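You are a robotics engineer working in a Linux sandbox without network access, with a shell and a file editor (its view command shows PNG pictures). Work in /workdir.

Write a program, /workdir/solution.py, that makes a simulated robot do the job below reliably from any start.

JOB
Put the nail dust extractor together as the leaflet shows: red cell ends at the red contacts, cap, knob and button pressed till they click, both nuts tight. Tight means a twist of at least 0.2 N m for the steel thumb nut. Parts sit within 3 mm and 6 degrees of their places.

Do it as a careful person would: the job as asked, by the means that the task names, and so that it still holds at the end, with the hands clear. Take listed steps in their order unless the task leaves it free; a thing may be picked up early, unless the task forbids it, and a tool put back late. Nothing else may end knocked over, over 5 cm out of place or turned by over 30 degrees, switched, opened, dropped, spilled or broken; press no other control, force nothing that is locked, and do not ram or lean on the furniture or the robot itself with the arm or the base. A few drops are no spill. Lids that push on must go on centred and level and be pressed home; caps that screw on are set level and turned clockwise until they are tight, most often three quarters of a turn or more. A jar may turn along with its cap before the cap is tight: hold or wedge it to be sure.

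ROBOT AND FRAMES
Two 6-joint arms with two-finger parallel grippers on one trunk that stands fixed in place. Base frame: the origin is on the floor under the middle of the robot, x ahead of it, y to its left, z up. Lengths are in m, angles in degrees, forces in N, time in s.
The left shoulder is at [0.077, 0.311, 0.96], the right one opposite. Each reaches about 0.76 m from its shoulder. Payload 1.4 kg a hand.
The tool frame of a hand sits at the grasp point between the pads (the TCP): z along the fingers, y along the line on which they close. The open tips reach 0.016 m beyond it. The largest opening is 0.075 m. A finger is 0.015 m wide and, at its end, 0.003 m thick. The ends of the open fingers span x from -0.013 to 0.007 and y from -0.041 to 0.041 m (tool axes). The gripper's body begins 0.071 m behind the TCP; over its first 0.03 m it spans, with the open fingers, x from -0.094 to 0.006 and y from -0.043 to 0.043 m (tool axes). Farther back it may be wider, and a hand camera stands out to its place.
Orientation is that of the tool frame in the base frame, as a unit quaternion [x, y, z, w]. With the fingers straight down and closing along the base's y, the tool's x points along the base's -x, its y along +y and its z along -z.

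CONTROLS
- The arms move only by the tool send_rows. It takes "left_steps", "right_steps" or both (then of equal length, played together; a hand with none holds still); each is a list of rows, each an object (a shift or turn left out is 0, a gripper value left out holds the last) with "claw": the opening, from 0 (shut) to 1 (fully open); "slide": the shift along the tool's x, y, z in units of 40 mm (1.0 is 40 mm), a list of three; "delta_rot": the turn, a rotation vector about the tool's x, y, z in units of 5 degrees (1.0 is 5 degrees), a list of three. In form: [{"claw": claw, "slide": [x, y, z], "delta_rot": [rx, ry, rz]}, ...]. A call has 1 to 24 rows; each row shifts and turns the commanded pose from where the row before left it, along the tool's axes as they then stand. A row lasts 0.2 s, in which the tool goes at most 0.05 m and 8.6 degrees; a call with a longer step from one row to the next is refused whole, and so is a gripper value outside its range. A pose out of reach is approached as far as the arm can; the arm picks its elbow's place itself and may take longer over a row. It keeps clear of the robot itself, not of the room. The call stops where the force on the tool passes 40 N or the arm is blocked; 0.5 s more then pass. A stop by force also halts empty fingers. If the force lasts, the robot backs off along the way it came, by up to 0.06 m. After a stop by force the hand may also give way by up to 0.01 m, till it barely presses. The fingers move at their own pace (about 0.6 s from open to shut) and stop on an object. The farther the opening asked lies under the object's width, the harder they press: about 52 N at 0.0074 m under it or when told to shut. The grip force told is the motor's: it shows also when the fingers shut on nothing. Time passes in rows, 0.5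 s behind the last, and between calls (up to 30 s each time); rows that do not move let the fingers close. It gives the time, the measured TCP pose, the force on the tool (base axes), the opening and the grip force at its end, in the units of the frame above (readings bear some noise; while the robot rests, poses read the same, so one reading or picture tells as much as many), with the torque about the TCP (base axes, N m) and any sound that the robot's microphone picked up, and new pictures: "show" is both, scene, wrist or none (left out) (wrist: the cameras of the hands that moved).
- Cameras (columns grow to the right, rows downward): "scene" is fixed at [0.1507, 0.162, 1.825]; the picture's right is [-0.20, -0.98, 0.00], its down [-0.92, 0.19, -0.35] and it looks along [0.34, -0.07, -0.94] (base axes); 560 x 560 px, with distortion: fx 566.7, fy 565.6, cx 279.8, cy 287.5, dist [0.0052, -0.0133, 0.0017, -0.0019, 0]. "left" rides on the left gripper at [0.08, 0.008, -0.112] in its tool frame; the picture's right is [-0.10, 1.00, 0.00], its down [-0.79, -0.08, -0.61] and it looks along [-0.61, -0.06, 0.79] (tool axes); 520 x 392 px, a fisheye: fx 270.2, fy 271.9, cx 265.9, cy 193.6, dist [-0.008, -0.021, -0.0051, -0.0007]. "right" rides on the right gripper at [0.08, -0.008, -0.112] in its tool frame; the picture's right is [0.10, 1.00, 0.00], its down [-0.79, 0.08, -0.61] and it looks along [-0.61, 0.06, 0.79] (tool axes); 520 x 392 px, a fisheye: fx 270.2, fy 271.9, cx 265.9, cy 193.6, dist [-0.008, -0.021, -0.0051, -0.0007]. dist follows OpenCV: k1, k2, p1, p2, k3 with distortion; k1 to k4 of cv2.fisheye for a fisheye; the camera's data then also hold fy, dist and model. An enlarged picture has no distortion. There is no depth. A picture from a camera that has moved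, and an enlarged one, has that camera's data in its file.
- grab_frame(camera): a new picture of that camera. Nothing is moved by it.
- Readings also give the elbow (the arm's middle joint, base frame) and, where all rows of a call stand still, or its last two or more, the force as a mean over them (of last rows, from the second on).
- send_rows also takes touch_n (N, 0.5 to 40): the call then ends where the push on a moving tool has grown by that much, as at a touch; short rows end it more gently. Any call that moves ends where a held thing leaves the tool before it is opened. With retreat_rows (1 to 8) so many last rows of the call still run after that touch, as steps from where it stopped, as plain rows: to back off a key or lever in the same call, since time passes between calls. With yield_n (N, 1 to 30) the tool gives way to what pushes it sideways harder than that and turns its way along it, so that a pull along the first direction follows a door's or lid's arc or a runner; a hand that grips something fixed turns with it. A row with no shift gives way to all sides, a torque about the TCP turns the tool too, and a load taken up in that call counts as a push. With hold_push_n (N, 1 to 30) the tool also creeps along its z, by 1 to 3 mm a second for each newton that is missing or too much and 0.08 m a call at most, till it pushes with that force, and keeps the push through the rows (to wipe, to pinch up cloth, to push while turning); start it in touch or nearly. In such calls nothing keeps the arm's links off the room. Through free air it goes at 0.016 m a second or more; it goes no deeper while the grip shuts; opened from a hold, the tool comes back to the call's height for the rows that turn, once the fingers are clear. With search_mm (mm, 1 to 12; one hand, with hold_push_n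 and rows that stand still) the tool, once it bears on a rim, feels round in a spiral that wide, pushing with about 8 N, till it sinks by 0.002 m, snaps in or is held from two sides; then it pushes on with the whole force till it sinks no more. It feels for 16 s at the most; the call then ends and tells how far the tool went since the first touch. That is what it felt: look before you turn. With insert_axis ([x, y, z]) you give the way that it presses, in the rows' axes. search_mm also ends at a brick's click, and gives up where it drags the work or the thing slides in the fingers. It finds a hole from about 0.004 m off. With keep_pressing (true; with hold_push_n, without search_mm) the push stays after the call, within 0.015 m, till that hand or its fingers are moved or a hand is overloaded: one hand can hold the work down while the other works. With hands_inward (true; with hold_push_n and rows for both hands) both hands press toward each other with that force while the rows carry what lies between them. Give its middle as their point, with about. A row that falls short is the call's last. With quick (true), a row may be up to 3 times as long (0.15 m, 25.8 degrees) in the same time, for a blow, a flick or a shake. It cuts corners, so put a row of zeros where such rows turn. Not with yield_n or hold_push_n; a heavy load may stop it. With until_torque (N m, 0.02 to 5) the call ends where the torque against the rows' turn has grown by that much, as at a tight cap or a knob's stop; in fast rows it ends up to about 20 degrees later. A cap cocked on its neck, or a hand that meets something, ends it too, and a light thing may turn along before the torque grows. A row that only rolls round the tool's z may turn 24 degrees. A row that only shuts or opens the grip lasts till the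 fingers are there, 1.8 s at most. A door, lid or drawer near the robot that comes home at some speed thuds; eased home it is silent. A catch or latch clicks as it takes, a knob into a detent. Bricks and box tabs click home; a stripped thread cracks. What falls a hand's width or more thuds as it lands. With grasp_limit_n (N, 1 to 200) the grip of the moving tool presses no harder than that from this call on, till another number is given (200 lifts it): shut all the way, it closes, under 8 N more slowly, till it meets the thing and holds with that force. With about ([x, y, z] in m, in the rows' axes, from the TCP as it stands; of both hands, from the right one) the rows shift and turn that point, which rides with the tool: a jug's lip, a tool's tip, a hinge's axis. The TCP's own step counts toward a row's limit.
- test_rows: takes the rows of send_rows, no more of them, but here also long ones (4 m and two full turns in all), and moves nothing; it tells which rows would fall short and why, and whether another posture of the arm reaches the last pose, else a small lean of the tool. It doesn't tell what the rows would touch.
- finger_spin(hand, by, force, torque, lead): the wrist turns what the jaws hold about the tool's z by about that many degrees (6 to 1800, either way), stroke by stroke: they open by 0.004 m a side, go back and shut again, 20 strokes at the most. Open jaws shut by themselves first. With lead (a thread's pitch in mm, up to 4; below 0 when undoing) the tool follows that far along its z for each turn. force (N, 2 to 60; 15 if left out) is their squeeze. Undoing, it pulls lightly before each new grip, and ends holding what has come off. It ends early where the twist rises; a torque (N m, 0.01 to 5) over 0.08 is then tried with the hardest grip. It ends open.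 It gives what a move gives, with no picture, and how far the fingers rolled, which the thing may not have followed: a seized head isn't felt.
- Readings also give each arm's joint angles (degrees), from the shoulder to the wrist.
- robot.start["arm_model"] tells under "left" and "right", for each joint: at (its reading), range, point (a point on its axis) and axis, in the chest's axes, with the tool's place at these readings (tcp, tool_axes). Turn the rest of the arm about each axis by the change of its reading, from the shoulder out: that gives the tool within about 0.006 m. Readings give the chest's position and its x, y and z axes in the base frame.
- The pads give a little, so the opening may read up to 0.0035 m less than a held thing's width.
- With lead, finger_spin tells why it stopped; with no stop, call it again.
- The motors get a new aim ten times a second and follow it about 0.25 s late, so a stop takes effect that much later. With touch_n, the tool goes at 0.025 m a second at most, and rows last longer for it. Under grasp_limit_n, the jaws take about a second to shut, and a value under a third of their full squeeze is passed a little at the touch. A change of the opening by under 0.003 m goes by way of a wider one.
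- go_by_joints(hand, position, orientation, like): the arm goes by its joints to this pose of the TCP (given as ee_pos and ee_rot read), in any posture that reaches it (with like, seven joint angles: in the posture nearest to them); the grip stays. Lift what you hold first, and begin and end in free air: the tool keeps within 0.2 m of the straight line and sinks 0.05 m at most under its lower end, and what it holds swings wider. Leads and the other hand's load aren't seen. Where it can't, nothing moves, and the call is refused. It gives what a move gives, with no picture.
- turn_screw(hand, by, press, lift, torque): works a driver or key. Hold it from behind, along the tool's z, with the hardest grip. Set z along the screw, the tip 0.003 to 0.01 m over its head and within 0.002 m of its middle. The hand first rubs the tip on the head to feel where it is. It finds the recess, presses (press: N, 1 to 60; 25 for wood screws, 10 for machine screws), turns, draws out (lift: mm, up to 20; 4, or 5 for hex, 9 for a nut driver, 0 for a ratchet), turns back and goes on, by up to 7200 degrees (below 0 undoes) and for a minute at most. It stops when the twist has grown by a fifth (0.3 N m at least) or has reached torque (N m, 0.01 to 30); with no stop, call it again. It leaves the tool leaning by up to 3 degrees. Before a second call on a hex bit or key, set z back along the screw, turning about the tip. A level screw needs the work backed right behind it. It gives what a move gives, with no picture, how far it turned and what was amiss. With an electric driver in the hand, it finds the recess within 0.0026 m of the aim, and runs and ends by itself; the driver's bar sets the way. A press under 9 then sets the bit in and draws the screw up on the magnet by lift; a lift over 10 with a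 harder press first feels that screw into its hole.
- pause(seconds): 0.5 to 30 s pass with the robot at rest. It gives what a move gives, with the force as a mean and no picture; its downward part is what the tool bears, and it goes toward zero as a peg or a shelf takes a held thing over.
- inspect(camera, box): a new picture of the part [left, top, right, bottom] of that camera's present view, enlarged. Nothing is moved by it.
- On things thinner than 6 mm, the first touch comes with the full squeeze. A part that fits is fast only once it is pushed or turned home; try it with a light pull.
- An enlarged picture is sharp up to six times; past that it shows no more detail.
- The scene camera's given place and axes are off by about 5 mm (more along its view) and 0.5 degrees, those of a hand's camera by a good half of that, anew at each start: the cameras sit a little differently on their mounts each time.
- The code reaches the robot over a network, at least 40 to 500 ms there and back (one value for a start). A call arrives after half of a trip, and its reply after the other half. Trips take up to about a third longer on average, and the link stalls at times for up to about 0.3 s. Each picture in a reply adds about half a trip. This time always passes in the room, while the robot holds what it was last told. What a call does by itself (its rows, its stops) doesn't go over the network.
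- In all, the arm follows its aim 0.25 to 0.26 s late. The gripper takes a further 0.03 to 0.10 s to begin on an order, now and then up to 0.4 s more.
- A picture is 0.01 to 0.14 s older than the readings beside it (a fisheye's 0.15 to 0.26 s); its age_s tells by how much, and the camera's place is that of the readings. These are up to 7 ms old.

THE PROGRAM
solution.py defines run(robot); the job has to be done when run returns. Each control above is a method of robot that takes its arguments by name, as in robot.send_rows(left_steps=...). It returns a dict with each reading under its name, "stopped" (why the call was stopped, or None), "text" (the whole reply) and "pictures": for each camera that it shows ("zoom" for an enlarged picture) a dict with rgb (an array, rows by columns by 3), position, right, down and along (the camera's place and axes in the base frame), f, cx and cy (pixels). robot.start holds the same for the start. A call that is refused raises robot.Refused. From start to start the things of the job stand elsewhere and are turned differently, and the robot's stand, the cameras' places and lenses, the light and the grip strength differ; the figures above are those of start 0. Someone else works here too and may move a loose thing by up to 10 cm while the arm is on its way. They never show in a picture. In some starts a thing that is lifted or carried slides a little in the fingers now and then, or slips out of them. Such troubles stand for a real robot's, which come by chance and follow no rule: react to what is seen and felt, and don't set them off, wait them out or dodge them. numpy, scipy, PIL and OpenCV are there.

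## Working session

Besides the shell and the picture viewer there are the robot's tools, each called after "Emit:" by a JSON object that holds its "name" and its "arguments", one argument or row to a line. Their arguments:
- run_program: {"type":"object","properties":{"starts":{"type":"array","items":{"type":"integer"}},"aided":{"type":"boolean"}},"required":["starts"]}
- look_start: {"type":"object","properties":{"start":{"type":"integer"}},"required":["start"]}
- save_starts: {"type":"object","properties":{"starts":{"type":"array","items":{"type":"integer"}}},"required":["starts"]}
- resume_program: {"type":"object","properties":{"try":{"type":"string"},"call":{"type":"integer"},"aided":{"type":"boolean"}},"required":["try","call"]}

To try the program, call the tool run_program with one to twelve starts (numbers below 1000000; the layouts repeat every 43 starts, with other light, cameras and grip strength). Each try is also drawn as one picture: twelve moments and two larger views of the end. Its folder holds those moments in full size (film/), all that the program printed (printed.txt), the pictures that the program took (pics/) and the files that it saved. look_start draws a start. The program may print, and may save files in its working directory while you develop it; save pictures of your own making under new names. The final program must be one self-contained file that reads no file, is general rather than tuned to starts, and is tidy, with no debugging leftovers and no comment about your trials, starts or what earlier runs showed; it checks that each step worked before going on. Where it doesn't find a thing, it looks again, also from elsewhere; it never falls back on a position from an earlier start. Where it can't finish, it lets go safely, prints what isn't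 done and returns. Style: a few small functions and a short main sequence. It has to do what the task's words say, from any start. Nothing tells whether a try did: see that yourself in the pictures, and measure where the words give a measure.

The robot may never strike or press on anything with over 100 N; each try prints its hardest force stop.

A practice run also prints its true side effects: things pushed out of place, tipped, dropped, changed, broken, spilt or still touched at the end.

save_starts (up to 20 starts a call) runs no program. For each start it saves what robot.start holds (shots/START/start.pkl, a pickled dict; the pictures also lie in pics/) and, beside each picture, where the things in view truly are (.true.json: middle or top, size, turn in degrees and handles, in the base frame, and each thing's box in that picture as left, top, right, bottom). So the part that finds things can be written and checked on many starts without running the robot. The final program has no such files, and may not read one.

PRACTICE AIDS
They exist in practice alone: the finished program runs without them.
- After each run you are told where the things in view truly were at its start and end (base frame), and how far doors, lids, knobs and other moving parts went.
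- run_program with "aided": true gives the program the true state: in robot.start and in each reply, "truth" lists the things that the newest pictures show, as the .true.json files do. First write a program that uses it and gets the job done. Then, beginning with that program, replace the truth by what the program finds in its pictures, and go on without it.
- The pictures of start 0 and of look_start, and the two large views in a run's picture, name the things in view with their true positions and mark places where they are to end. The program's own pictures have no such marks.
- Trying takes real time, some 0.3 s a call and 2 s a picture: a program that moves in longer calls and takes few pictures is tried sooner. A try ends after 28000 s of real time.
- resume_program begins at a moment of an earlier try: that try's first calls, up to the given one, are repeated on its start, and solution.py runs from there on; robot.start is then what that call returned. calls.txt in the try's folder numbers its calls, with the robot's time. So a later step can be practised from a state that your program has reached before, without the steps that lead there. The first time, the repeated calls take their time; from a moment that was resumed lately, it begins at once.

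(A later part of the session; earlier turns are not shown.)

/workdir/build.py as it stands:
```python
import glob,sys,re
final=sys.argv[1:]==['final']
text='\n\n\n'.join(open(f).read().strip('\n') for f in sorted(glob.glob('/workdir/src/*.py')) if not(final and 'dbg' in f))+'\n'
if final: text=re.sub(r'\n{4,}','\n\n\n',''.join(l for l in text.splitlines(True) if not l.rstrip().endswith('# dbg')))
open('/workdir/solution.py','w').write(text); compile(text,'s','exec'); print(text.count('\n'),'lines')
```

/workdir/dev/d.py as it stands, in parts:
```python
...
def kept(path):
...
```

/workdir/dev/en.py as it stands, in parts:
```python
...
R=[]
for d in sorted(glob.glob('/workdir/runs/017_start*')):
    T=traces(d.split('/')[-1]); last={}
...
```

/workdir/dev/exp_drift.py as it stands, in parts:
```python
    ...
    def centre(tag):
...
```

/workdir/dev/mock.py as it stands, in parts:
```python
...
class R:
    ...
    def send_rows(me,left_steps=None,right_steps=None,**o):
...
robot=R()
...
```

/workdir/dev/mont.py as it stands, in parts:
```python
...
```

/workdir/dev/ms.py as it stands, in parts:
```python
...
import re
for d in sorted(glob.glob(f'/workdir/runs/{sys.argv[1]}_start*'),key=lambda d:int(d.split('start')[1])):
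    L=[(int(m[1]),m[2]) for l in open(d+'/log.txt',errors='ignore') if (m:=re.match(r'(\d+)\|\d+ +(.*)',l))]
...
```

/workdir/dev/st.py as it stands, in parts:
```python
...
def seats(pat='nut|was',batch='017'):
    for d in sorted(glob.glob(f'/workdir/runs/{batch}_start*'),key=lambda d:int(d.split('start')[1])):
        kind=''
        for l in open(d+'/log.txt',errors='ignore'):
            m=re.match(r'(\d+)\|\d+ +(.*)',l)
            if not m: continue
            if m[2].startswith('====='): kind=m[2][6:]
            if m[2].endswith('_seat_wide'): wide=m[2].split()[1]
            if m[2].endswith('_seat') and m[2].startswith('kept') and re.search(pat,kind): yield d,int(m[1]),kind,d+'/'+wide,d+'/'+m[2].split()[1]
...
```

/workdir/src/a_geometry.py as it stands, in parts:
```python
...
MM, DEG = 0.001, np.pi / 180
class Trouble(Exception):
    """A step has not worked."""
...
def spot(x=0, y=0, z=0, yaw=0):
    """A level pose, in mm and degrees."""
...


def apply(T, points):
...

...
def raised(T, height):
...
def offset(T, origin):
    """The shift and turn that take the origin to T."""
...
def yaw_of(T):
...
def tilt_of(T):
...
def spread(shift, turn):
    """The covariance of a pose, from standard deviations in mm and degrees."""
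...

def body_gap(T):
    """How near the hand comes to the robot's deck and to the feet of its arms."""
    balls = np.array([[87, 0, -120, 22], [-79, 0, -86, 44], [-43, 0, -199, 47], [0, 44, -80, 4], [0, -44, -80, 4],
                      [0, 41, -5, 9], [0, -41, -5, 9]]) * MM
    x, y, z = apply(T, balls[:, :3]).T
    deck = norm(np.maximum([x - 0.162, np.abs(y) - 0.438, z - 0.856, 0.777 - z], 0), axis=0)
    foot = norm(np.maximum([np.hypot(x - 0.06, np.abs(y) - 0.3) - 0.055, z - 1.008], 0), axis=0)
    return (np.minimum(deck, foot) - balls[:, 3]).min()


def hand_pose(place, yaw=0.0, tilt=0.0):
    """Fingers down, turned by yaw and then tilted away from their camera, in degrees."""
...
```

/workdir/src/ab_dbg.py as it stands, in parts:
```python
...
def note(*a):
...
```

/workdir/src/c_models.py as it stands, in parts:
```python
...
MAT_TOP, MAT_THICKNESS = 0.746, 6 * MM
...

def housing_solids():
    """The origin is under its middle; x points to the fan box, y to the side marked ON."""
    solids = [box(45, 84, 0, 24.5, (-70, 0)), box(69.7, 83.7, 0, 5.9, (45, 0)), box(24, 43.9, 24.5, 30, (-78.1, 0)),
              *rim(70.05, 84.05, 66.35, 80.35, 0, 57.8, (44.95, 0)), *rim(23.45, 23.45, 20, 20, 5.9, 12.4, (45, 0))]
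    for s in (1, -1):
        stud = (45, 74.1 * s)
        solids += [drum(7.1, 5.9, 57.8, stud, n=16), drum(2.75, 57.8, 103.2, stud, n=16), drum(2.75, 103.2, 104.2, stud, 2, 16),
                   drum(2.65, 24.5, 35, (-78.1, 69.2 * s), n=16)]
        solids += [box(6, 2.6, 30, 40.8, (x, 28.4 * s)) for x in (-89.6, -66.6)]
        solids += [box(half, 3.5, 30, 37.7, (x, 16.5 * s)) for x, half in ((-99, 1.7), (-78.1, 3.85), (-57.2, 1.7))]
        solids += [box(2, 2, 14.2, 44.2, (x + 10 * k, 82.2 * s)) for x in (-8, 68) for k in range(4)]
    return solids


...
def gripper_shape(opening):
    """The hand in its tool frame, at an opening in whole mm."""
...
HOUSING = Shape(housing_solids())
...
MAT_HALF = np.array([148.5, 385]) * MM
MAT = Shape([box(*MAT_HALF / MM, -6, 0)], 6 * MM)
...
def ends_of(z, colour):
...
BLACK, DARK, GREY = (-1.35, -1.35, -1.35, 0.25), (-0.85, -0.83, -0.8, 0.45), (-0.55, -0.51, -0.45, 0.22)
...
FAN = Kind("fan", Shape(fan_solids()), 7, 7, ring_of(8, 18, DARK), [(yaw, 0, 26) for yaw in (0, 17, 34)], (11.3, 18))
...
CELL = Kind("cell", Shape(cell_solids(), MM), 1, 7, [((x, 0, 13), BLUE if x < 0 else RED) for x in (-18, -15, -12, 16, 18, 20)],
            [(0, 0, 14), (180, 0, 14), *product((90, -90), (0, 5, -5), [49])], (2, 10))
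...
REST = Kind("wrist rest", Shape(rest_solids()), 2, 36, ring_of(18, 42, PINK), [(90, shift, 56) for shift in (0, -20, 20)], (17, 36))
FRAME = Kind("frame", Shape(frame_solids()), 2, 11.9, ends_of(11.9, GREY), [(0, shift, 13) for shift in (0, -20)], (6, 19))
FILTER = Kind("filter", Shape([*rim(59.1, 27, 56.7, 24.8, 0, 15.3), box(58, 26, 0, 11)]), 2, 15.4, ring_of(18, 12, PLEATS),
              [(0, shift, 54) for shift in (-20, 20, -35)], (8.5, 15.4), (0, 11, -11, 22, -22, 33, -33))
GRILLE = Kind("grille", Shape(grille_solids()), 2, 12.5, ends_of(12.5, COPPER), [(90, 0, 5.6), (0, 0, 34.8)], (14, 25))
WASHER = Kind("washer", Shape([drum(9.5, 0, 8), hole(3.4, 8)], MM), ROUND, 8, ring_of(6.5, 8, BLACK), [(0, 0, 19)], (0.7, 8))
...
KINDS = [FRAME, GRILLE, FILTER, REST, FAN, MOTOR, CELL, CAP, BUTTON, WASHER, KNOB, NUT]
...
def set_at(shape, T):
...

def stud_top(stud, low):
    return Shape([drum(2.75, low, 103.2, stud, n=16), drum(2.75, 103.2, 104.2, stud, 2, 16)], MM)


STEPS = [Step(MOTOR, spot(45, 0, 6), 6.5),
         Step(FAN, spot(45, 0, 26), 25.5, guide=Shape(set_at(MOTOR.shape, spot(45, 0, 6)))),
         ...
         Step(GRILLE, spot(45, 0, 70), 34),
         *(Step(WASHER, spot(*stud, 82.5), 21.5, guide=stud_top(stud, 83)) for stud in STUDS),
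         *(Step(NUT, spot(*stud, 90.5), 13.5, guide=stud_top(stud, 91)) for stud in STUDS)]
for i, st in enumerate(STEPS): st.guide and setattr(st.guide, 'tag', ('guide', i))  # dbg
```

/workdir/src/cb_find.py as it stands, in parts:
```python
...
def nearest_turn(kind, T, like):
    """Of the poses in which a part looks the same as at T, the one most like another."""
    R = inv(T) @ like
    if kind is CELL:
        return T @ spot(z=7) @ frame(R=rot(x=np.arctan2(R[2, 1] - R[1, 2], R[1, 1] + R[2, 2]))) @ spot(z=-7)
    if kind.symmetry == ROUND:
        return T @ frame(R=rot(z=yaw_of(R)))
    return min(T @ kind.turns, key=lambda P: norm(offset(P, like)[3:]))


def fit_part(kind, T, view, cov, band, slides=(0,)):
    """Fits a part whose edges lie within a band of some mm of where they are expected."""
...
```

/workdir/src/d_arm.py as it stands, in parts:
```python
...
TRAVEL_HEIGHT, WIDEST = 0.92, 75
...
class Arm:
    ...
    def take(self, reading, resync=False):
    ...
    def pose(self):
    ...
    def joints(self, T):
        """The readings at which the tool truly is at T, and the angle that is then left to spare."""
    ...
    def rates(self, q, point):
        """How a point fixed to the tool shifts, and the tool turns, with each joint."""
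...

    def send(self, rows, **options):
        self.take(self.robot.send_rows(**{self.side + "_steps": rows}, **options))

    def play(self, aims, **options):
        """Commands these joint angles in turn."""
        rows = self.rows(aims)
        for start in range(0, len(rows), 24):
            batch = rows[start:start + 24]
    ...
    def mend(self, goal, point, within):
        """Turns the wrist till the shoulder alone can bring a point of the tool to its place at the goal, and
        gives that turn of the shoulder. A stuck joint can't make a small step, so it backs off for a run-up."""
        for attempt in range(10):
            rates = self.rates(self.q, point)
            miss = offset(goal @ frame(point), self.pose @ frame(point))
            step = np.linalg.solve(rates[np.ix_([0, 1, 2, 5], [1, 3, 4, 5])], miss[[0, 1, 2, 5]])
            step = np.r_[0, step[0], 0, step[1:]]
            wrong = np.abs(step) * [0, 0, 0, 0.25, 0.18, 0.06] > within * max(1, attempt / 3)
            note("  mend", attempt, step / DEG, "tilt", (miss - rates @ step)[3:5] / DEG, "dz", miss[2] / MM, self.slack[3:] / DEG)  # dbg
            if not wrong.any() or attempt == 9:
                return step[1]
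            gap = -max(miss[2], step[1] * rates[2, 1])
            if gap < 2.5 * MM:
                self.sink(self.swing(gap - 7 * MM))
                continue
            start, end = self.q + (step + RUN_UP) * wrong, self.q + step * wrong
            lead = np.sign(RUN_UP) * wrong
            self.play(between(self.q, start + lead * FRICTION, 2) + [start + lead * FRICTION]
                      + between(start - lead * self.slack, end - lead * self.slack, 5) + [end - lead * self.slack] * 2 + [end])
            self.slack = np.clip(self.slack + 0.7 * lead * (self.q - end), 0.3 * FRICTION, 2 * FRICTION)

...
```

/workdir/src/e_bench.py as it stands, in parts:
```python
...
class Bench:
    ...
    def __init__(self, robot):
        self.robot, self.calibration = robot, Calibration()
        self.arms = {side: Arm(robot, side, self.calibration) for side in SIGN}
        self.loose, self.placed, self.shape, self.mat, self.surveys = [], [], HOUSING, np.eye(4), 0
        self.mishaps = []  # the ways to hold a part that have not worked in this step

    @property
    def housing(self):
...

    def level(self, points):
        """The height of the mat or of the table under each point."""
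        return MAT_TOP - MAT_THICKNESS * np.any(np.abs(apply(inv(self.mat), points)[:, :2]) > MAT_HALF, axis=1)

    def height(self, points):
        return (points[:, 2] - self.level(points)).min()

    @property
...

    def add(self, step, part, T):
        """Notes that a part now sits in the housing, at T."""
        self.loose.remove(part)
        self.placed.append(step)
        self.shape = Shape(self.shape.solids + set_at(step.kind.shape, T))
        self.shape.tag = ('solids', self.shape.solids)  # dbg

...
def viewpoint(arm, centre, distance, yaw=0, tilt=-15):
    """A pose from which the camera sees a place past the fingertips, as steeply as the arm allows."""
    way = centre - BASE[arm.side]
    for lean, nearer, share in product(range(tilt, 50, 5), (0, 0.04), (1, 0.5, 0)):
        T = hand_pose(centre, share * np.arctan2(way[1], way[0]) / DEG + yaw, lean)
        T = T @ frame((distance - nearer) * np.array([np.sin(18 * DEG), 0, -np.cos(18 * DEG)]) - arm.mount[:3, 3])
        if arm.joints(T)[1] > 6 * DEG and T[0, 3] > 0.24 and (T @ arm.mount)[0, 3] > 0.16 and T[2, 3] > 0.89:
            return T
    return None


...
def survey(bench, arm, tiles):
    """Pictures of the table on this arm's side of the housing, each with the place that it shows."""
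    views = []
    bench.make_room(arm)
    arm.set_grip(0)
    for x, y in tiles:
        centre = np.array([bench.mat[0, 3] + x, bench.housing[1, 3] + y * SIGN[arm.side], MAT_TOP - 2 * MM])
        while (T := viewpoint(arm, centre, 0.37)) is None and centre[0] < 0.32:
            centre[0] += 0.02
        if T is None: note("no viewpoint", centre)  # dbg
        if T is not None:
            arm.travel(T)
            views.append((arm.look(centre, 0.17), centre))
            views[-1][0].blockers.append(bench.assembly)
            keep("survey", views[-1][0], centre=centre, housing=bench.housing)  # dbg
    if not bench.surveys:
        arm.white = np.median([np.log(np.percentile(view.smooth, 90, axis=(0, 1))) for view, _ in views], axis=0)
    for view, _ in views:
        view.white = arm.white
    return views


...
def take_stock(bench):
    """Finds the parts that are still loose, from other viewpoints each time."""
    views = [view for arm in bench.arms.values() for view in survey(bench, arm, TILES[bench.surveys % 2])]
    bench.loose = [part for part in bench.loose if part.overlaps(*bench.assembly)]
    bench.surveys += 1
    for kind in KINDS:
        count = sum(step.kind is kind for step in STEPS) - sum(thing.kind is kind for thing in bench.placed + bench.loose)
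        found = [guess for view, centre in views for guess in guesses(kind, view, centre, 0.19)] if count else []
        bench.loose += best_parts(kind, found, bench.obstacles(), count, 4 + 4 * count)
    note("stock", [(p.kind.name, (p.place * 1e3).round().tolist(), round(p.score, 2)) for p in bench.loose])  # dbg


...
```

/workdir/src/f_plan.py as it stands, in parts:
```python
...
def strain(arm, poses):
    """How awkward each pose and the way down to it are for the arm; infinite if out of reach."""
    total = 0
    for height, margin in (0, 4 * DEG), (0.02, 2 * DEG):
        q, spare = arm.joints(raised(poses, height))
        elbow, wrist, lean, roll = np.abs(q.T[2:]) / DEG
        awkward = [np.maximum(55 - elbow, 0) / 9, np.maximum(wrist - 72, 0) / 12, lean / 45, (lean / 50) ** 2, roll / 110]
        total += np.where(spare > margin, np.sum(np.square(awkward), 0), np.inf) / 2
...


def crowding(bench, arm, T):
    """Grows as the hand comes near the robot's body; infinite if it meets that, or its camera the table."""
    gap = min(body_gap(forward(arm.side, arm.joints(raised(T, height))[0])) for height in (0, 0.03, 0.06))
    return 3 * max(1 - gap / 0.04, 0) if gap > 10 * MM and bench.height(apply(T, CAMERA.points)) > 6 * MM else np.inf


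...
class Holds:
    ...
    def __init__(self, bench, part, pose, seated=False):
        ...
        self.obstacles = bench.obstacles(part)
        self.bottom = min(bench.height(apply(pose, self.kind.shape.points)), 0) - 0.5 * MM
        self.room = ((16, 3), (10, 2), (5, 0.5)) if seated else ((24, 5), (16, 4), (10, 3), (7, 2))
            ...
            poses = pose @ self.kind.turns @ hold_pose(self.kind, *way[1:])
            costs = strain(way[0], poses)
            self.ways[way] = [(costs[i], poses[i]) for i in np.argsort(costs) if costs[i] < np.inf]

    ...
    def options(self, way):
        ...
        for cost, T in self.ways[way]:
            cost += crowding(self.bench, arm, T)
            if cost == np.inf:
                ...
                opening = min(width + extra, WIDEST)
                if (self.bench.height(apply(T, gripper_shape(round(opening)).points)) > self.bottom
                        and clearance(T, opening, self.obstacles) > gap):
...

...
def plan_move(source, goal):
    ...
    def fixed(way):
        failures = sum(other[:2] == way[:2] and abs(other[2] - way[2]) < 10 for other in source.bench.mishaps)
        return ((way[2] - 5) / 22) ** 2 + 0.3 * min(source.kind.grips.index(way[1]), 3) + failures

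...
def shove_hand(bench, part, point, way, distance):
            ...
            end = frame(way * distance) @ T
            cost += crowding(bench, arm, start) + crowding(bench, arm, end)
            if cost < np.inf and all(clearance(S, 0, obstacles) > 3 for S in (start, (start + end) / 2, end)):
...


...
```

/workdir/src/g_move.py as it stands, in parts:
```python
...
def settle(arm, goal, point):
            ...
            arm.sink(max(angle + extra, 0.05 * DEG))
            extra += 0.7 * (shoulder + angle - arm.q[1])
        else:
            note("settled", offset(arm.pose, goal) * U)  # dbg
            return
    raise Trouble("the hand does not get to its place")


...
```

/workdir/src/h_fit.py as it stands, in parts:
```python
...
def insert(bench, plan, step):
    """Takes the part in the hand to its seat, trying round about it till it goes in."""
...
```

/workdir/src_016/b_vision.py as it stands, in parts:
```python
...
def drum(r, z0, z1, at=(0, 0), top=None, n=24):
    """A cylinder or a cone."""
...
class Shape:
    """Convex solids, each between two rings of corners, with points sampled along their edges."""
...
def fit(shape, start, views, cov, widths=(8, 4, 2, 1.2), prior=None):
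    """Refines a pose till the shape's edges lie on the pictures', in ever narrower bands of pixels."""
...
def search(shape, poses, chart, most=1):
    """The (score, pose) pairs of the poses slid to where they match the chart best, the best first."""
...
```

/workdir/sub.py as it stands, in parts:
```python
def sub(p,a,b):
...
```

```bash
cd /workdir/dev; cat > zb.py <<'E'
from d import *
import re
from multiprocessing import Pool
def one(d):
    out=[]; kind=''
    for l in open(d+'/log.txt',errors='ignore'):
        m=re.match(r'(\d+)\|\d+ +kept (\S+_check_place_(\S+))$',l)
        if not m: continue
        k=kept(d+'/'+m[2]); K=[x for x in KINDS if x.name.replace(' ','_')==m[3]][0]; T=k['items'][0][1]
        if T[2,3]>.76 or tilt_of(T)>3*DEG and K is not CELL: continue
        f=fit_part(K,T,k['view'],spread(6,1),1.2)
        dist=norm(f.pose[:3,3]-k['view'].eye)
        if f.support>.5 and dist<.2: out.append((d.split('start')[1],K.name,apply(f.pose,np.array([0,0,.007]))[2]*1e3-7,T[:2,3]*1e3,dist,(k['view'].eye[2]-T[2,3])))
    return out
R=sum(Pool(6).map(one,sorted(glob.glob('/workdir/runs/017_start*'))),[])
sys.path.insert(0,'.')
import collections; by=collections.defaultdict(list)
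for s,n,z,xy,dist,h in R:
    tr=[eval(m[1].replace(') ','), ').replace(' (',', (')[0:0] or 'None') for m in []]
    best=None
    for l in open(f'/workdir/runs/017_start{s}/log.txt',errors='ignore'):
        m=re.search(r'TRUTH (.*?) \(([-\d.]+), ([-\d.]+), ([-\d.]+)\)',l)
        if m and norm(np.array([float(m[2]),float(m[3])])*1e3-xy)<8: best=float(m[4])*1e3
    K=[x for x in KINDS if x.name==n][0]
    if best: 
        lev=746 if best-K.shape.height*500>743 else 740
        by[n].append((z-lev)/h/10)
for n,v in by.items(): print(n,len(v),'percent: median %.2f sd %.2f'%(np.median(v),np.std(v)))
E
nproc; time python zb.py
```

```text
2
motor 11 percent: median -1.83 sd 4.92
fan 10 percent: median -1.75 sd 1.08
cap 18 percent: median -0.43 sd 1.41
button 14 percent: median -1.33 sd 1.66
filter 20 percent: median -1.01 sd 1.21
grille 20 percent: median -0.88 sd 1.28
cell 26 percent: median -0.46 sd 1.98
knob 14 percent: median -0.02 sd 1.23
wrist rest 3 percent: median -1.52 sd 1.56
frame 12 percent: median -0.92 sd 0.67
washer 25 percent: median -0.60 sd 2.18
nut 8 percent: median 0.63 sd 1.57
real	0m25.695s
user	0m43.159s
sys	0m0.979s
```

```bash
cd /workdir; cp -r src src_020; cat > /tmp/e1.py <<'E'
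import sys; sys.path.insert(0,'/workdir')
from sub import sub
# stud model, slides
sub('c_models.py','''        stud = (45, 74.1 * s)
        solids += [drum(7.1, 5.9, 57.8, stud, n=16), drum(2.75, 57.8, 103.2, stud, n=16), drum(2.75, 103.2, 104.2, stud, 2, 16),
                   drum(2.65, 24.5, 35, (-78.1, 69.2 * s), n=16)]''','''        stud = (45, 74.1 * s)
        solids += [drum(7.1, 5.9, 57.8, stud, n=16), *stud_solids(stud, 57.8), drum(2.65, 24.5, 35, (-78.1, 69.2 * s), n=16)]''')
sub('c_models.py','''def housing_solids():''','''def stud_solids(stud, low):
    return [drum(2.85, low, 102.7, stud, n=16), drum(2.85, 102.7, 104.2, stud, 1.9, 16)]


def housing_solids():''')
sub('c_models.py','''def stud_top(stud, low):
    return Shape([drum(2.75, low, 103.2, stud, n=16), drum(2.75, 103.2, 104.2, stud, 2, 16)], MM)


''','')
sub('c_models.py','21.5, guide=stud_top(stud, 83))','21.5, guide=Shape(stud_solids(stud, 83), MM))')
sub('c_models.py','13.5, guide=stud_top(stud, 91))','13, guide=Shape(stud_solids(stud, 91), MM))')
sub('c_models.py','''ends_of(11.9, GREY), [(0, shift, 13) for shift in (0, -20)], (6, 19))''','''ends_of(11.9, GREY), [(0, shift, 13) for shift in (0, -20)], (6, 19),
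             (0, 17.8, -17.8))''')
sub('c_models.py','''[(90, 0, 5.6), (0, 0, 34.8)], (14, 25))''','''[(90, 0, 5.6), (0, 0, 34.8)], (14, 25),
              (0, 10.8, -10.8, 21.6, -21.6))''')
sub('cb_find.py','np.arctan2(R[2, 1] - R[1, 2], R[1, 1] + R[2, 2])','np.arctan2(-R[1, 2], R[2, 2])')
# body
sub('a_geometry.py','''def body_gap(T):
    """How near the hand comes to the robot's deck and to the feet of its arms."""
    balls = np.array([[87, 0, -120, 22], [-79, 0, -86, 44], [-43, 0, -199, 47], [0, 44, -80, 4], [0, -44, -80, 4],
                      [0, 41, -5, 9], [0, -41, -5, 9]]) * MM''','''def body_gap(T, opening):
    """How near the hand, open by so many mm, comes to the robot's deck and to the feet of its arms."""
    fingers = [[x, s * (opening / 2 + y), z, 4] for s in (1, -1) for x, y, z in ((3, 18, -64), (3, 18, -45), (-56, 18, -45), (0, 4, 0))]
    balls = np.array([[87, 0, -120, 22], [-79, 0, -86, 44], [-43, 0, -199, 47], [0, 44, -80, 4], [0, -44, -80, 4], *fingers]) * MM''')
sub('f_plan.py','''def crowding(bench, arm, T):''','''def crowding(bench, arm, T, opening):''')
sub('f_plan.py','''arm.joints(raised(T, height))[0])) for height in (0, 0.03, 0.06))
    return 3 * max(1 - gap / 0.04, 0) if gap > 10 * MM''','''arm.joints(raised(T, height))[0]), opening) for height in (0, 0.035, 0.07, 0.1))
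    return 3 * max(1 - gap / 0.04, 0) if gap > 10 * MM''')
sub('f_plan.py','cost += crowding(self.bench, arm, T)','cost += crowding(self.bench, arm, T, min(width + 24, WIDEST))')
sub('f_plan.py','crowding(bench, arm, start) + crowding(bench, arm, end)','crowding(bench, arm, start, 0) + crowding(bench, arm, end, 0)')
sub('f_plan.py','np.maximum(55 - elbow, 0) / 9','np.maximum(48 - elbow, 0) / 9')
# mishaps as poses
sub('e_bench.py','''        self.loose, self.placed, self.shape, self.mat, self.surveys = [], [], HOUSING, np.eye(4), 0
        self.mishaps = []  # the ways to hold a part that have not worked in this step
''','''        self.loose, self.placed, self.shape, self.mat, self.surveys = [], {}, HOUSING, np.eye(4), 0
        self.mishaps = []  # the tool poses that have not worked in this step
''')
sub('e_bench.py','''    def level(self, points):
        """The height of the mat or of the table under each point."""
        return MAT_TOP - MAT_THICKNESS * np.any(np.abs(apply(inv(self.mat), points)[:, :2]) > MAT_HALF, axis=1)

    def height(self, points):
        return (points[:, 2] - self.level(points)).min()
''','''    def level(self, points, margin=0):
        """The height of the mat or of the table under each point."""
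        return MAT_TOP - MAT_THICKNESS * np.any(np.abs(apply(inv(self.mat), points)[:, :2]) > MAT_HALF + margin, axis=1)

    def height(self, points, margin=0):
        return (points[:, 2] - self.level(points, margin)).min()

    def distrust(self, poses):
        """A cost for each tool pose that is like one which has not worked."""
        return sum(3 * (norm(poses[:, :3, 3] - T[:3, 3], axis=1) < 0.02) * (norm(poses[:, :3, :3] - T[:3, :3], axis=(1, 2)) < 0.4)
                   for T in self.mishaps)
''')
sub('e_bench.py','''    def add(self, step, part, T):
        """Notes that a part now sits in the housing, at T."""
        self.loose.remove(part)
        self.placed.append(step)
        self.shape = Shape(self.shape.solids + set_at(step.kind.shape, T))
''','''    def set_placed(self, placed):
        """Notes the steps that are done, each with its part's pose in the housing."""
        self.placed = placed
        self.shape = Shape(HOUSING.solids + [solid for step, T in placed.items() for solid in set_at(step.kind.shape, T)])
''')
sub('e_bench.py','for thing in bench.placed + bench.loose)','for thing in [*bench.placed, *bench.loose])')
sub('f_plan.py','costs = strain(way[0], poses)','costs = strain(way[0], poses) + bench.distrust(poses)')
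sub('f_plan.py','''        failures = sum(other[:2] == way[:2] and abs(other[2] - way[2]) < 10 for other in source.bench.mishaps)
        return ((way[2] - 5) / 22) ** 2 + 0.3 * min(source.kind.grips.index(way[1]), 3) + failures''','''        return ((way[2] - 5) / 22) ** 2 + 0.3 * min(source.kind.grips.index(way[1]), 3)''')
sub('f_plan.py','gripper_shape(round(opening)).points)) > self.bottom','gripper_shape(round(opening)).points), 4 * MM) > self.bottom')
sub('f_plan.py','min(bench.height(apply(pose, self.kind.shape.points)), 0)','min(bench.height(apply(pose, self.kind.shape.points), -4 * MM), 0)')
# viewpoint, mat
sub('e_bench.py','''    for lean, nearer, share in product(range(tilt, 50, 5), (0, 0.04), (1, 0.5, 0)):
        T = hand_pose(centre, share''','''    for ahead, lean, nearer, share in product((0, 0.025, 0.05, 0.08), range(tilt, 50, 5), (0, 0.04), (1, 0.5, 0)):
        T = hand_pose(centre + [ahead, 0, 0], share''')
sub('e_bench.py','''        while (T := viewpoint(arm, centre, 0.37)) is None and centre[0] < 0.32:
            centre[0] += 0.02
''','''        T = viewpoint(arm, centre, 0.37)
''')
sub('e_bench.py','''    bench.surveys += 1
''','''    bench.surveys += 1
    before = bench.mat  # dbg
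    bench.mat = fit(MAT, bench.mat, [view for view, _ in views], spread([4, 4, 0.01], [0.001, 0.001, 0.5]), (10, 5, 3)).pose
    note("mat refined", offset(bench.mat, before) * U)  # dbg
''')
# arm
sub('d_arm.py','''    def send(self, rows, **options):
        self.take(self.robot.send_rows(**{self.side + "_steps": rows}, **options))
''','''    def send(self, rows, **options):
        try:
            self.take(self.robot.send_rows(**{self.side + "_steps": rows}, **options))
        except self.robot.Refused as refusal:
            self.take(self.reading, resync=True)
            raise Trouble(f"a move was refused: {refusal}") from refusal
''')
sub('d_arm.py','''            step = np.linalg.solve(rates[np.ix_''','''            if norm(miss[:3]) > 0.04 or norm(miss[3:]) > 15 * DEG:
                raise Trouble("the hand is far from its place")
            step = np.linalg.solve(rates[np.ix_''')
sub('g_move.py','''            extra += 0.7 * (shoulder + angle - arm.q[1])
''','''            extra += 0.7 * (shoulder + angle - arm.q[1])
            if extra > DEG:
                break
''')
E
python /tmp/e1.py; cat sub.py; cat dev/q1.py; cat dev/mock.py
```

```text
def sub(p,a,b):
    p='/workdir/src/'+p; s=open(p).read(); assert s.count(a)>=1,(p,a); open(p,'w').write(s.replace(a,b))
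from tr import *
from lay import layout
from types import SimpleNamespace as NS
def fake(s,seed=0):
    st=pickle.load(open(f'/workdir/shots/{s}/start.pkl','rb')); b=Bench(NS(start=st)); h,P=layout(s)
    b.calibration.housing=spot(h['centre'][0]*1e3,h['centre'][1]*1e3,746,h['yaw']+90)
    pic=st['pictures']['scene']; v=View(pic,camera_pose(pic)); b.mat=spot_mat(v,b.housing); b.mat[:3,:3]=rot(z=yaw_of(b.mat)); b.mat[2,3]=MAT_TOP
    rng=np.random.default_rng(s*100+seed)
    for side in SIGN: b.calibration.errors[side][:6]=rng.normal(0,1.8*DEG,6)
    for t in P:
        if t['name'] in NAMES:
            k=NAMES[t['name']]; c=np.array(t['centre'])*1e3
            T=spot(c[0],c[1],c[2]-t['size'][2]*500,t['yaw']+(0 if k is CELL else 90))
            lv=b.level(apply(T,k.shape.points*[.9,.9,0])); T[2,3]=lv.max()
            b.loose.append(Part(k,T))
    return b
if __name__=='__main__':
  for s in map(int,sys.argv[1:]):
    b=fake(s); out=[]; t0=time.process_time()
    for step in STEPS:
        if not any(p.kind is step.kind for p in b.loose): b.loose.append(Part(step.kind,next(free_spots(b,Part(step.kind,np.eye(4))))))
        tag=''; t1=time.process_time()
        for k in range(6):
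            pl=next_move(b,step)
            if pl.cost==np.inf: tag+=' FAIL'; break
            tag+=' %s%.0f%s%d'%(pl.action[:2],pl.cost,pl.arm.side[0],round(180-tilt_of(pl.pick)/DEG))
            if pl.action=='seat': break
            pl.part.pose=pl.end if pl.action=='shove' else pl.put@inv(pl.hold)
        if k or pl.cost>4 or 'FAIL' in tag: out.append('%s:%s(%.0fs)'%(step.kind.name[:3],tag,time.process_time()-t1))
        b.add(step,pl.part or [p for p in b.loose if p.kind is step.kind][0],step.seat)
    print(s,'%.0fs'%(time.process_time()-t0),' | '.join(out),flush=True)
"""mock.py layout [kinds]: runs the job on ideal kinematics with blind vision, to catch Python errors"""
import os,shutil
from q1 import *
import solution as S
s=int(sys.argv[1]); d=f'/tmp/mock_start{s}'; shutil.rmtree(d,ignore_errors=True); os.makedirs(d); os.chdir(d)
class R:
    class Refused(Exception): pass
    def __init__(me):
        me.start=pickle.load(open(f'/workdir/shots/{s}/start.pkl','rb')); me._n=0; me.t=0; me.width=0; me.tw=0
        me.q={k:read_joints(me.start,k) for k in SIGN}; me.cmd={k:read_pose(me.start,k) for k in SIGN}; me.w={k:75 for k in SIGN}
    def reply(me,stopped=None):
        me._n+=1; me.t+=.8; r=dict(time_s=me.t,stopped=stopped,text='heard: snap'*(me._n%2))
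        for k,g in SIGN.items():
            q=me.q[k]/DEG; T=forward(k,me.q[k])
            r.update({k+'_ee_pos':T[:3,3],k+'_ee_rot':Rotation.from_matrix(T[:3,:3]).as_quat(),k+'_joint angles':[-g*q[0],q[1],0,q[2],q[3],90+g*q[4],g*q[5]],k+'_grip_width':me.w[k]*MM,k+'_contact_force':[0,0,0],k+'_moment':[0,0,0],k+'_grasp_force':0})
        return r
    def send_rows(me,left_steps=None,right_steps=None,**o):
        stop=None
        for k,rows in (('left',left_steps),('right',right_steps)):
            if rows is not None: assert 1<=len(rows)<=24,len(rows)
            for row in rows or []:
                a,b=np.array(row.get('slide',[0]*3))*.04,np.array(row.get('delta_rot',[0.]*3))*5*DEG; me.t+=.2
                assert norm(a)<=.05 and norm(b)<=8.6*DEG,row
                me.cmd[k]=me.cmd[k]@frame(a,rot(*b)); c=inverse(k,me.cmd[k]); me.q[k]=np.clip(me.q[k],c-lag(c,np.ones(6))*.88,c-lag(c,-np.ones(6))*.88)
                if 'claw' in row: me.w[k]=max(row['claw']*75,me.width if me.cmd[k][2,3]<.885 else 0); me.t+=.6
            if rows and 'until_torque' in o:
                me.tw+=1
                if me.tw%9>6: stop='the torque has grown'; me.cmd[k]=forward(k,me.q[k])
        return me.reply(stop)
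    def go_by_joints(me,hand,position,orientation):
        me.cmd[hand]=frame(position,Rotation.from_quat(orientation).as_matrix()); me.q[hand]=inverse(hand,me.cmd[hand]); return me.reply()
    def inspect(me,camera,box):
        me._n+=1; me.t+=.4; assert box[2]>box[0]>=0
        return dict(pictures=dict(zoom=dict(rgb=np.zeros((8,8,3),np.uint8),f=1000,cx=4,cy=4)))
robot=R()
def set_up(b):
    f=fake(s); b.calibration.housing,b.calibration.errors,b.mat,b.loose=f.calibration.housing,f.calibration.errors,f.mat,f.loose
    b.loose.append(Part(NUT,next(free_spots(b,Part(NUT,np.eye(4))))))
S.set_up=set_up
S.fit=lambda shape,start,*a,**k: Fit(start,.7,spread(.2,.1))
S.refit=lambda shape,start,*a,**k: Fit(start,.7,spread(.2,.1))
S.guesses=lambda *a,**k: []
S.best_parts=lambda kind,found,*a,**k: [Part(kind,f[1],.7) for f in found[:1]]
S.keep=lambda *a,**k: None
g=S.pick_up
def grasp(bench,plan): robot.width=plan.width-1.2; return g(bench,plan)
S.pick_up=grasp
if sys.argv[2:]: S.CFG[s]=sys.argv[2:]
else: S.CFG.pop(s,None)
S.run(robot)
print(s,'sim %.0f s'%robot.t,robot._n,'calls, cpu %.0f'%time.process_time()); os.system("grep -E 'TROUBLE|GIVEN|DONE|no checkpoint' log.txt | head; grep -B4 -E '^[A-Za-z_.]*(Error|Exception)' log.txt")
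```

```bash
cd /workdir; grep -h -B4 "rise " runs/017_start*/log.txt | grep -E "rise|check_seat" | grep -v kept | awk '/check_seat/{k=$3} /rise/{a[k]=a[k] sprintf(" %s/%s/%s", substr($3,1,index($3,".")+1), substr($4,2), substr($5,2))} END{for(k in a) print k, a[k]}'
```

```text
  1.8/.67/.67 0.3/.64/.64 1.3/.70/.71 1.1/.72/.74 3.1/.74/.75 2.5/.66/.66 1.2/.73/.74 1.3/.51/.51 2.3/.62/.62 2.2/.76/.76 2.4/.77/.77 2.0/.71/.71 0.4/.65/.65 1.7/.69/.71 3.3/.75/.75 4.3/.68/.70 2.8/.65/.65 1.1/.74/.74 1.8/.59/.59 2.9/.61/.61 3.0/.77/.77 2.5/.77/.78 1.3/.70/.70 0.8/.74/.74 0.5/.78/.78 5.7/.66/.67 5.2/.71/.72 2.2/.72/.72 0.1/.66/.66 2.1/.73/.74 4.3/.73/.73 3.6/.70/.71 3.4/.64/.64 2.1/.70/.70 -0.0/.67/.67 1.7/.74/.75 4.0/.74/.74 5.2/.75/.73 2.4/.65/.65 0.8/.72/.72 2.7/.59/.59 2.2/.59/.58 11.2/.67/.76 2.4/.74/.74 3.0/.77/.77 0.9/.72/.72 5.0/.45/.73 0.5/.76/.77 1.3/.73/.75 5.4/.67/.68 5.3/.65/.66 2.1/.72/.71 0.2/.66/.66 1.6/.70/.69 3.4/.72/.73 2.5/.75/.75 2.3/.63/.64 0.8/.73/.74 1.4/.51/.52 3.3/.62/.62 2.7/.77/.77 2.0/.70/.70 0.4/.66/.66 2.1/.72/.72 2.9/.72/.71 5.0/.67/.68 2.9/.65/.65 1.3/.69/.71 7.8/.57/.55 3.3/.60/.61 2.9/.76/.76 2.9/.76/.76 0.1/.70/.70 -0.1/.73/.74 0.3/.62/.65 4.9/.64/.64 5.7/.68/.69 1.9/.70/.70 0.0/.64/.64 1.2/.69/.70 3.9/.75/.74 3.9/.74/.75 1.8/.65/.64 1.4/.70/.70 6.2/.58/.56 1.9/.62/.62 10.1/.64/.76 7.6/.72/.77 2.3/.73/.73 2.6/.77/.77 0.9/.69/.69 0.2/.73/.74 0.8/.71/.74 5.3/.63/.64 2.5/.71/.72 0.6/.67/.67 1.9/.65/.65 2.8/.74/.75 2.0/.71/.71 0.5/.66/.66 2.1/.74/.74 3.8/.73/.73 3.9/.69/.71 2.9/.63/.63 1.0/.73/.73 2.4/.57/.57 2.5/.57/.57 2.4/.76/.76 9.8/.69/.76 2.7/.75/.76 -0.0/.69/.69 0.6/.70/.72 0.4/.76/.77 5.4/.64/.66 2.0/.72/.72 0.6/.67/.67 2.0/.71/.71 5.2/.72/.72 4.3/.67/.69 2.2/.63/.63 1.2/.74/.74 3.1/.56/.56 3.8/.62/.62 2.1/.77/.77 2.0/.75/.75 -0.4/.66/.66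 0.2/.73/.73 -0.8/.60/.62 5.0/.63/.63 6.6/.56/.60 2.0/.71/.71 0.4/.66/.66 2.3/.70/.72 4.0/.73/.73 5.1/.75/.69 2.4/.62/.63 1.0/.70/.70 1.7/.55/.57 8.9/.58/.59 2.0/.72/.72 0.4/.65/.65 2.1/.72/.72 3.5/.74/.73 4.0/.69/.68 1.5/.61/.62 0.7/.73/.73 1.8/.55/.56 2.7/.60/.60 2.6/.76/.76 2.7/.71/.71 8.6/.73/.73 1.0/.69/.70 0.2/.60/.65 6.7/.14/.20
```

```bash
cd /workdir; python build.py; cd dev; cat > ck.py <<'E'
from d import *
import re
from multiprocessing import Pool
Z={'motor':775,'fan':781,'cap':796,'cell':784,'knob':781,'button':779,'wrist rest':793,'frame':814,'filter':816,'grille':828,'washer':832,'nut':843}
def one(d):
    out=[]; L=[(int(m[1]),m[2]) for l in open(d+'/log.txt',errors='ignore') if (m:=re.match(r'(\d+)\|\d+ +(.*)',l))]
    for i,(n,t) in enumerate(L):
        if not t.startswith('rise'): continue
        name=[u for _,u in L[:i] if u.startswith('kept')][-3].split()[1]
        k=kept(d+'/'+name); K=[x for x in KINDS if name.endswith(x.name.replace(' ','_'))][0]; seat=k['prior']; v=k['view']
        if K is FAN: seat=seat@spot(yaw=yaw_of(inv(seat)@k['items'][0][1])/DEG)
        tr=None
        for _,u in L[:i]:
            m=re.match(r'TRUTH (.*?) \(([-\d.]+), ([-\d.]+), ([-\d.]+)\) (\S+) (\S+)',u)
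            if m and norm(np.array([float(m[2]),float(m[3])])-seat[:2,3])<.013 and K.name.split()[-1][:4] in m[1].replace('thumb','').replace('dust','')+' cell'*('AA' in m[1] or 'batt' in m[1]): tr=(round(float(m[4])*1e3-Z[K.name]),m[6])
        low=fit_part(K,seat,v,spread([1,1,.15],[.08,.08,1]),2)
        high=max((fit_part(K,raised(low.pose,h*MM),v,spread([1.5,1.5,3],4),2.5) for h in (0,4,8)),key=lambda f:f.support)
        P=K.shape.points; rise=(apply(high.pose,P)-apply(seat,P))[:,2].max()*1e3
        out.append((K.name,'%s:%.1f/%.2f/%.2f%s'%(d.split('start')[1],rise,low.support,high.support,'' if tr and abs(tr[0])<2 and float(tr[1])<2 else '*'+str(tr))))
    return out
R=sum(Pool(2).map(one,sorted(glob.glob(f'/workdir/runs/{sys.argv[1]}_start*'))),[])
for K in KINDS: print(K.name,' '.join(t.replace('0.','.') for n,t in R if n==K.name))
E
python ck.py 017
```

```text
1905 lines
frame 0:2.0/.62/.62 1:2.9/.58/.61 11:2.9/.57/.59 12:3.3/.60/.62*(48, '1') 13:3.4/.56/.61 3:1.8/.61/.62 6:2.7/.55/.57 7:3.8/.59/.62 8:9.0/.56/.59*(69, '1') 9:2.7/.57/.60
grille 1:1.4/.68/.70 11:1.0/.72/.72 13:.1/.70/.70 3:1.0/.68/.69 6:.0/.68/.68 7:-.4/.66/.66 9:8.7/.54/.73*(5, '3')
filter 0:2.2/.71/.76 0:2.4/.71/.77 1:3.0/.70/.77 1:2.5/.72/.78 11:13.3/.33/.56*(4, '9') 11:2.5/.65/.74 11:3.0/.69/.77 12:2.8/.70/.76 13:2.9/.69/.76 13:2.9/.69/.76 3:1.2/.57/.76*(4, '4') 3:7.6/.70/.77 3:2.2/.69/.73 3:2.6/.70/.77 6:2.4/.71/.76 6:9.9/.54/.75*(4, '4') 6:2.5/.74/.76 7:2.1/.74/.77 7:2.1/.72/.75 9:2.5/.71/.76 9:2.6/.66/.71
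wrist rest 0:.8/.51/.51 1:1.7/.55/.59 11:2.7/.53/.59 12:1.5/.48/.51*(8, '0') 13:7.6/.55/.53 3:6.3/.55/.56 6:2.2/.55/.57 7:3.1/.45/.56 8:1.7/.56/.57*None 9:1.9/.55/.56
fan 0:.3/.63/.64 1:.4/.65/.66 10:.0/.66/.66 11:.2/.67/.68 12:.3/.66/.66 13:.5/.65/.66 3:.1/.63/.64 4:.7/.67/.67 6:.5/.66/.66 7:.7/.66/.67 8:.4/.65/.66 9:.4/.65/.65
motor 0:1.7/.64/.67 1:2.0/.68/.71 10:2.3/.67/.72 11:2.2/.65/.70 12:2.0/.67/.71 13:2.0/.66/.70 3:1.8/.67/.70 4:2.5/.66/.71 6:2.1/.66/.71 7:1.9/.67/.72 8:1.9/.67/.71 9:2.0/.68/.72
cell 0:1.0/.72/.73 0:3.1/.73/.74*(0, '23') 1:3.2/.69/.75 1:4.2/.66/.69 10:3.8/.70/.74 10:3.7/.69/.71 11:3.5/.69/.75 11:5.4/.70/.73 12:3.4/.72/.73*(0, '90') 12:1.9/.70/.76 13:2.4/.66/.72 13:4.8/.59/.68 3:3.6/.69/.75*(0, '135') 3:3.9/.71/.76*(0, '67') 4:2.1/.69/.75 6:3.4/.67/.73 6:3.8/.68/.71*(0, '5') 7:5.4/.65/.72 7:4.5/.65/.69 8:4.0/.66/.74 8:4.7/.72/.70 9:2.9/.69/.74 9:3.8/.66/.69
cap 0:1.3/.67/.71 1:1.7/.67/.71 10:2.1/.70/.75 11:1.8/.72/.75 12:1.5/.68/.70 13:2.0/.69/.72 3:.9/.67/.69 4:1.9/.61/.66 6:2.1/.71/.74 7:2.0/.68/.71 8:2.3/.68/.72 9:2.0/.68/.72
button 0:1.2/.72/.74 1:1.1/.73/.74 11:.8/.71/.72 12:.8/.73/.74*(33, '1') 13:1.4/.70/.71 3:1.5/.69/.71 6:1.0/.72/.73 7:1.2/.73/.74 8:1.0/.70/.70*None 9:.7/.73/.73
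washer 1:.8/.71/.73 1:.5/.77/.78 11:5.3/.44/.73*(5, '0') 11:.3/.76/.77 11:1.3/.75/.75 13:-.1/.73/.75 13:.4/.63/.64 3:.2/.73/.73 3:.9/.70/.73 6:.6/.69/.72 6:.4/.77/.76 7:.3/.72/.73 7:-.7/.61/.65 9:1.2/.70/.70 9:.3/.62/.65
knob 0:2.5/.56/.66 1:2.8/.56/.65 10:3.4/.51/.64 11:2.4/.59/.65 12:2.3/.57/.64*None 13:2.9/.56/.65 3:1.8/.61/.64 6:2.8/.54/.63 7:2.2/.58/.63 8:2.5/.56/.63*None 9:1.5/.59/.62
nut 1:5.8/.20/.66*None 1:5.1/.44/.71*(6, '0') 11:5.3/.42/.67*None 11:5.3/.42/.66*(5, '0') 13:4.7/.41/.64*(6, '0') 13:5.5/.39/.69*None 3:5.3/.22/.64*None 6:5.3/.43/.67*None 7:4.8/.38/.63*(6, '0') 7:6.6/.14/.60*None 9:6.1/.15/.19*None
```

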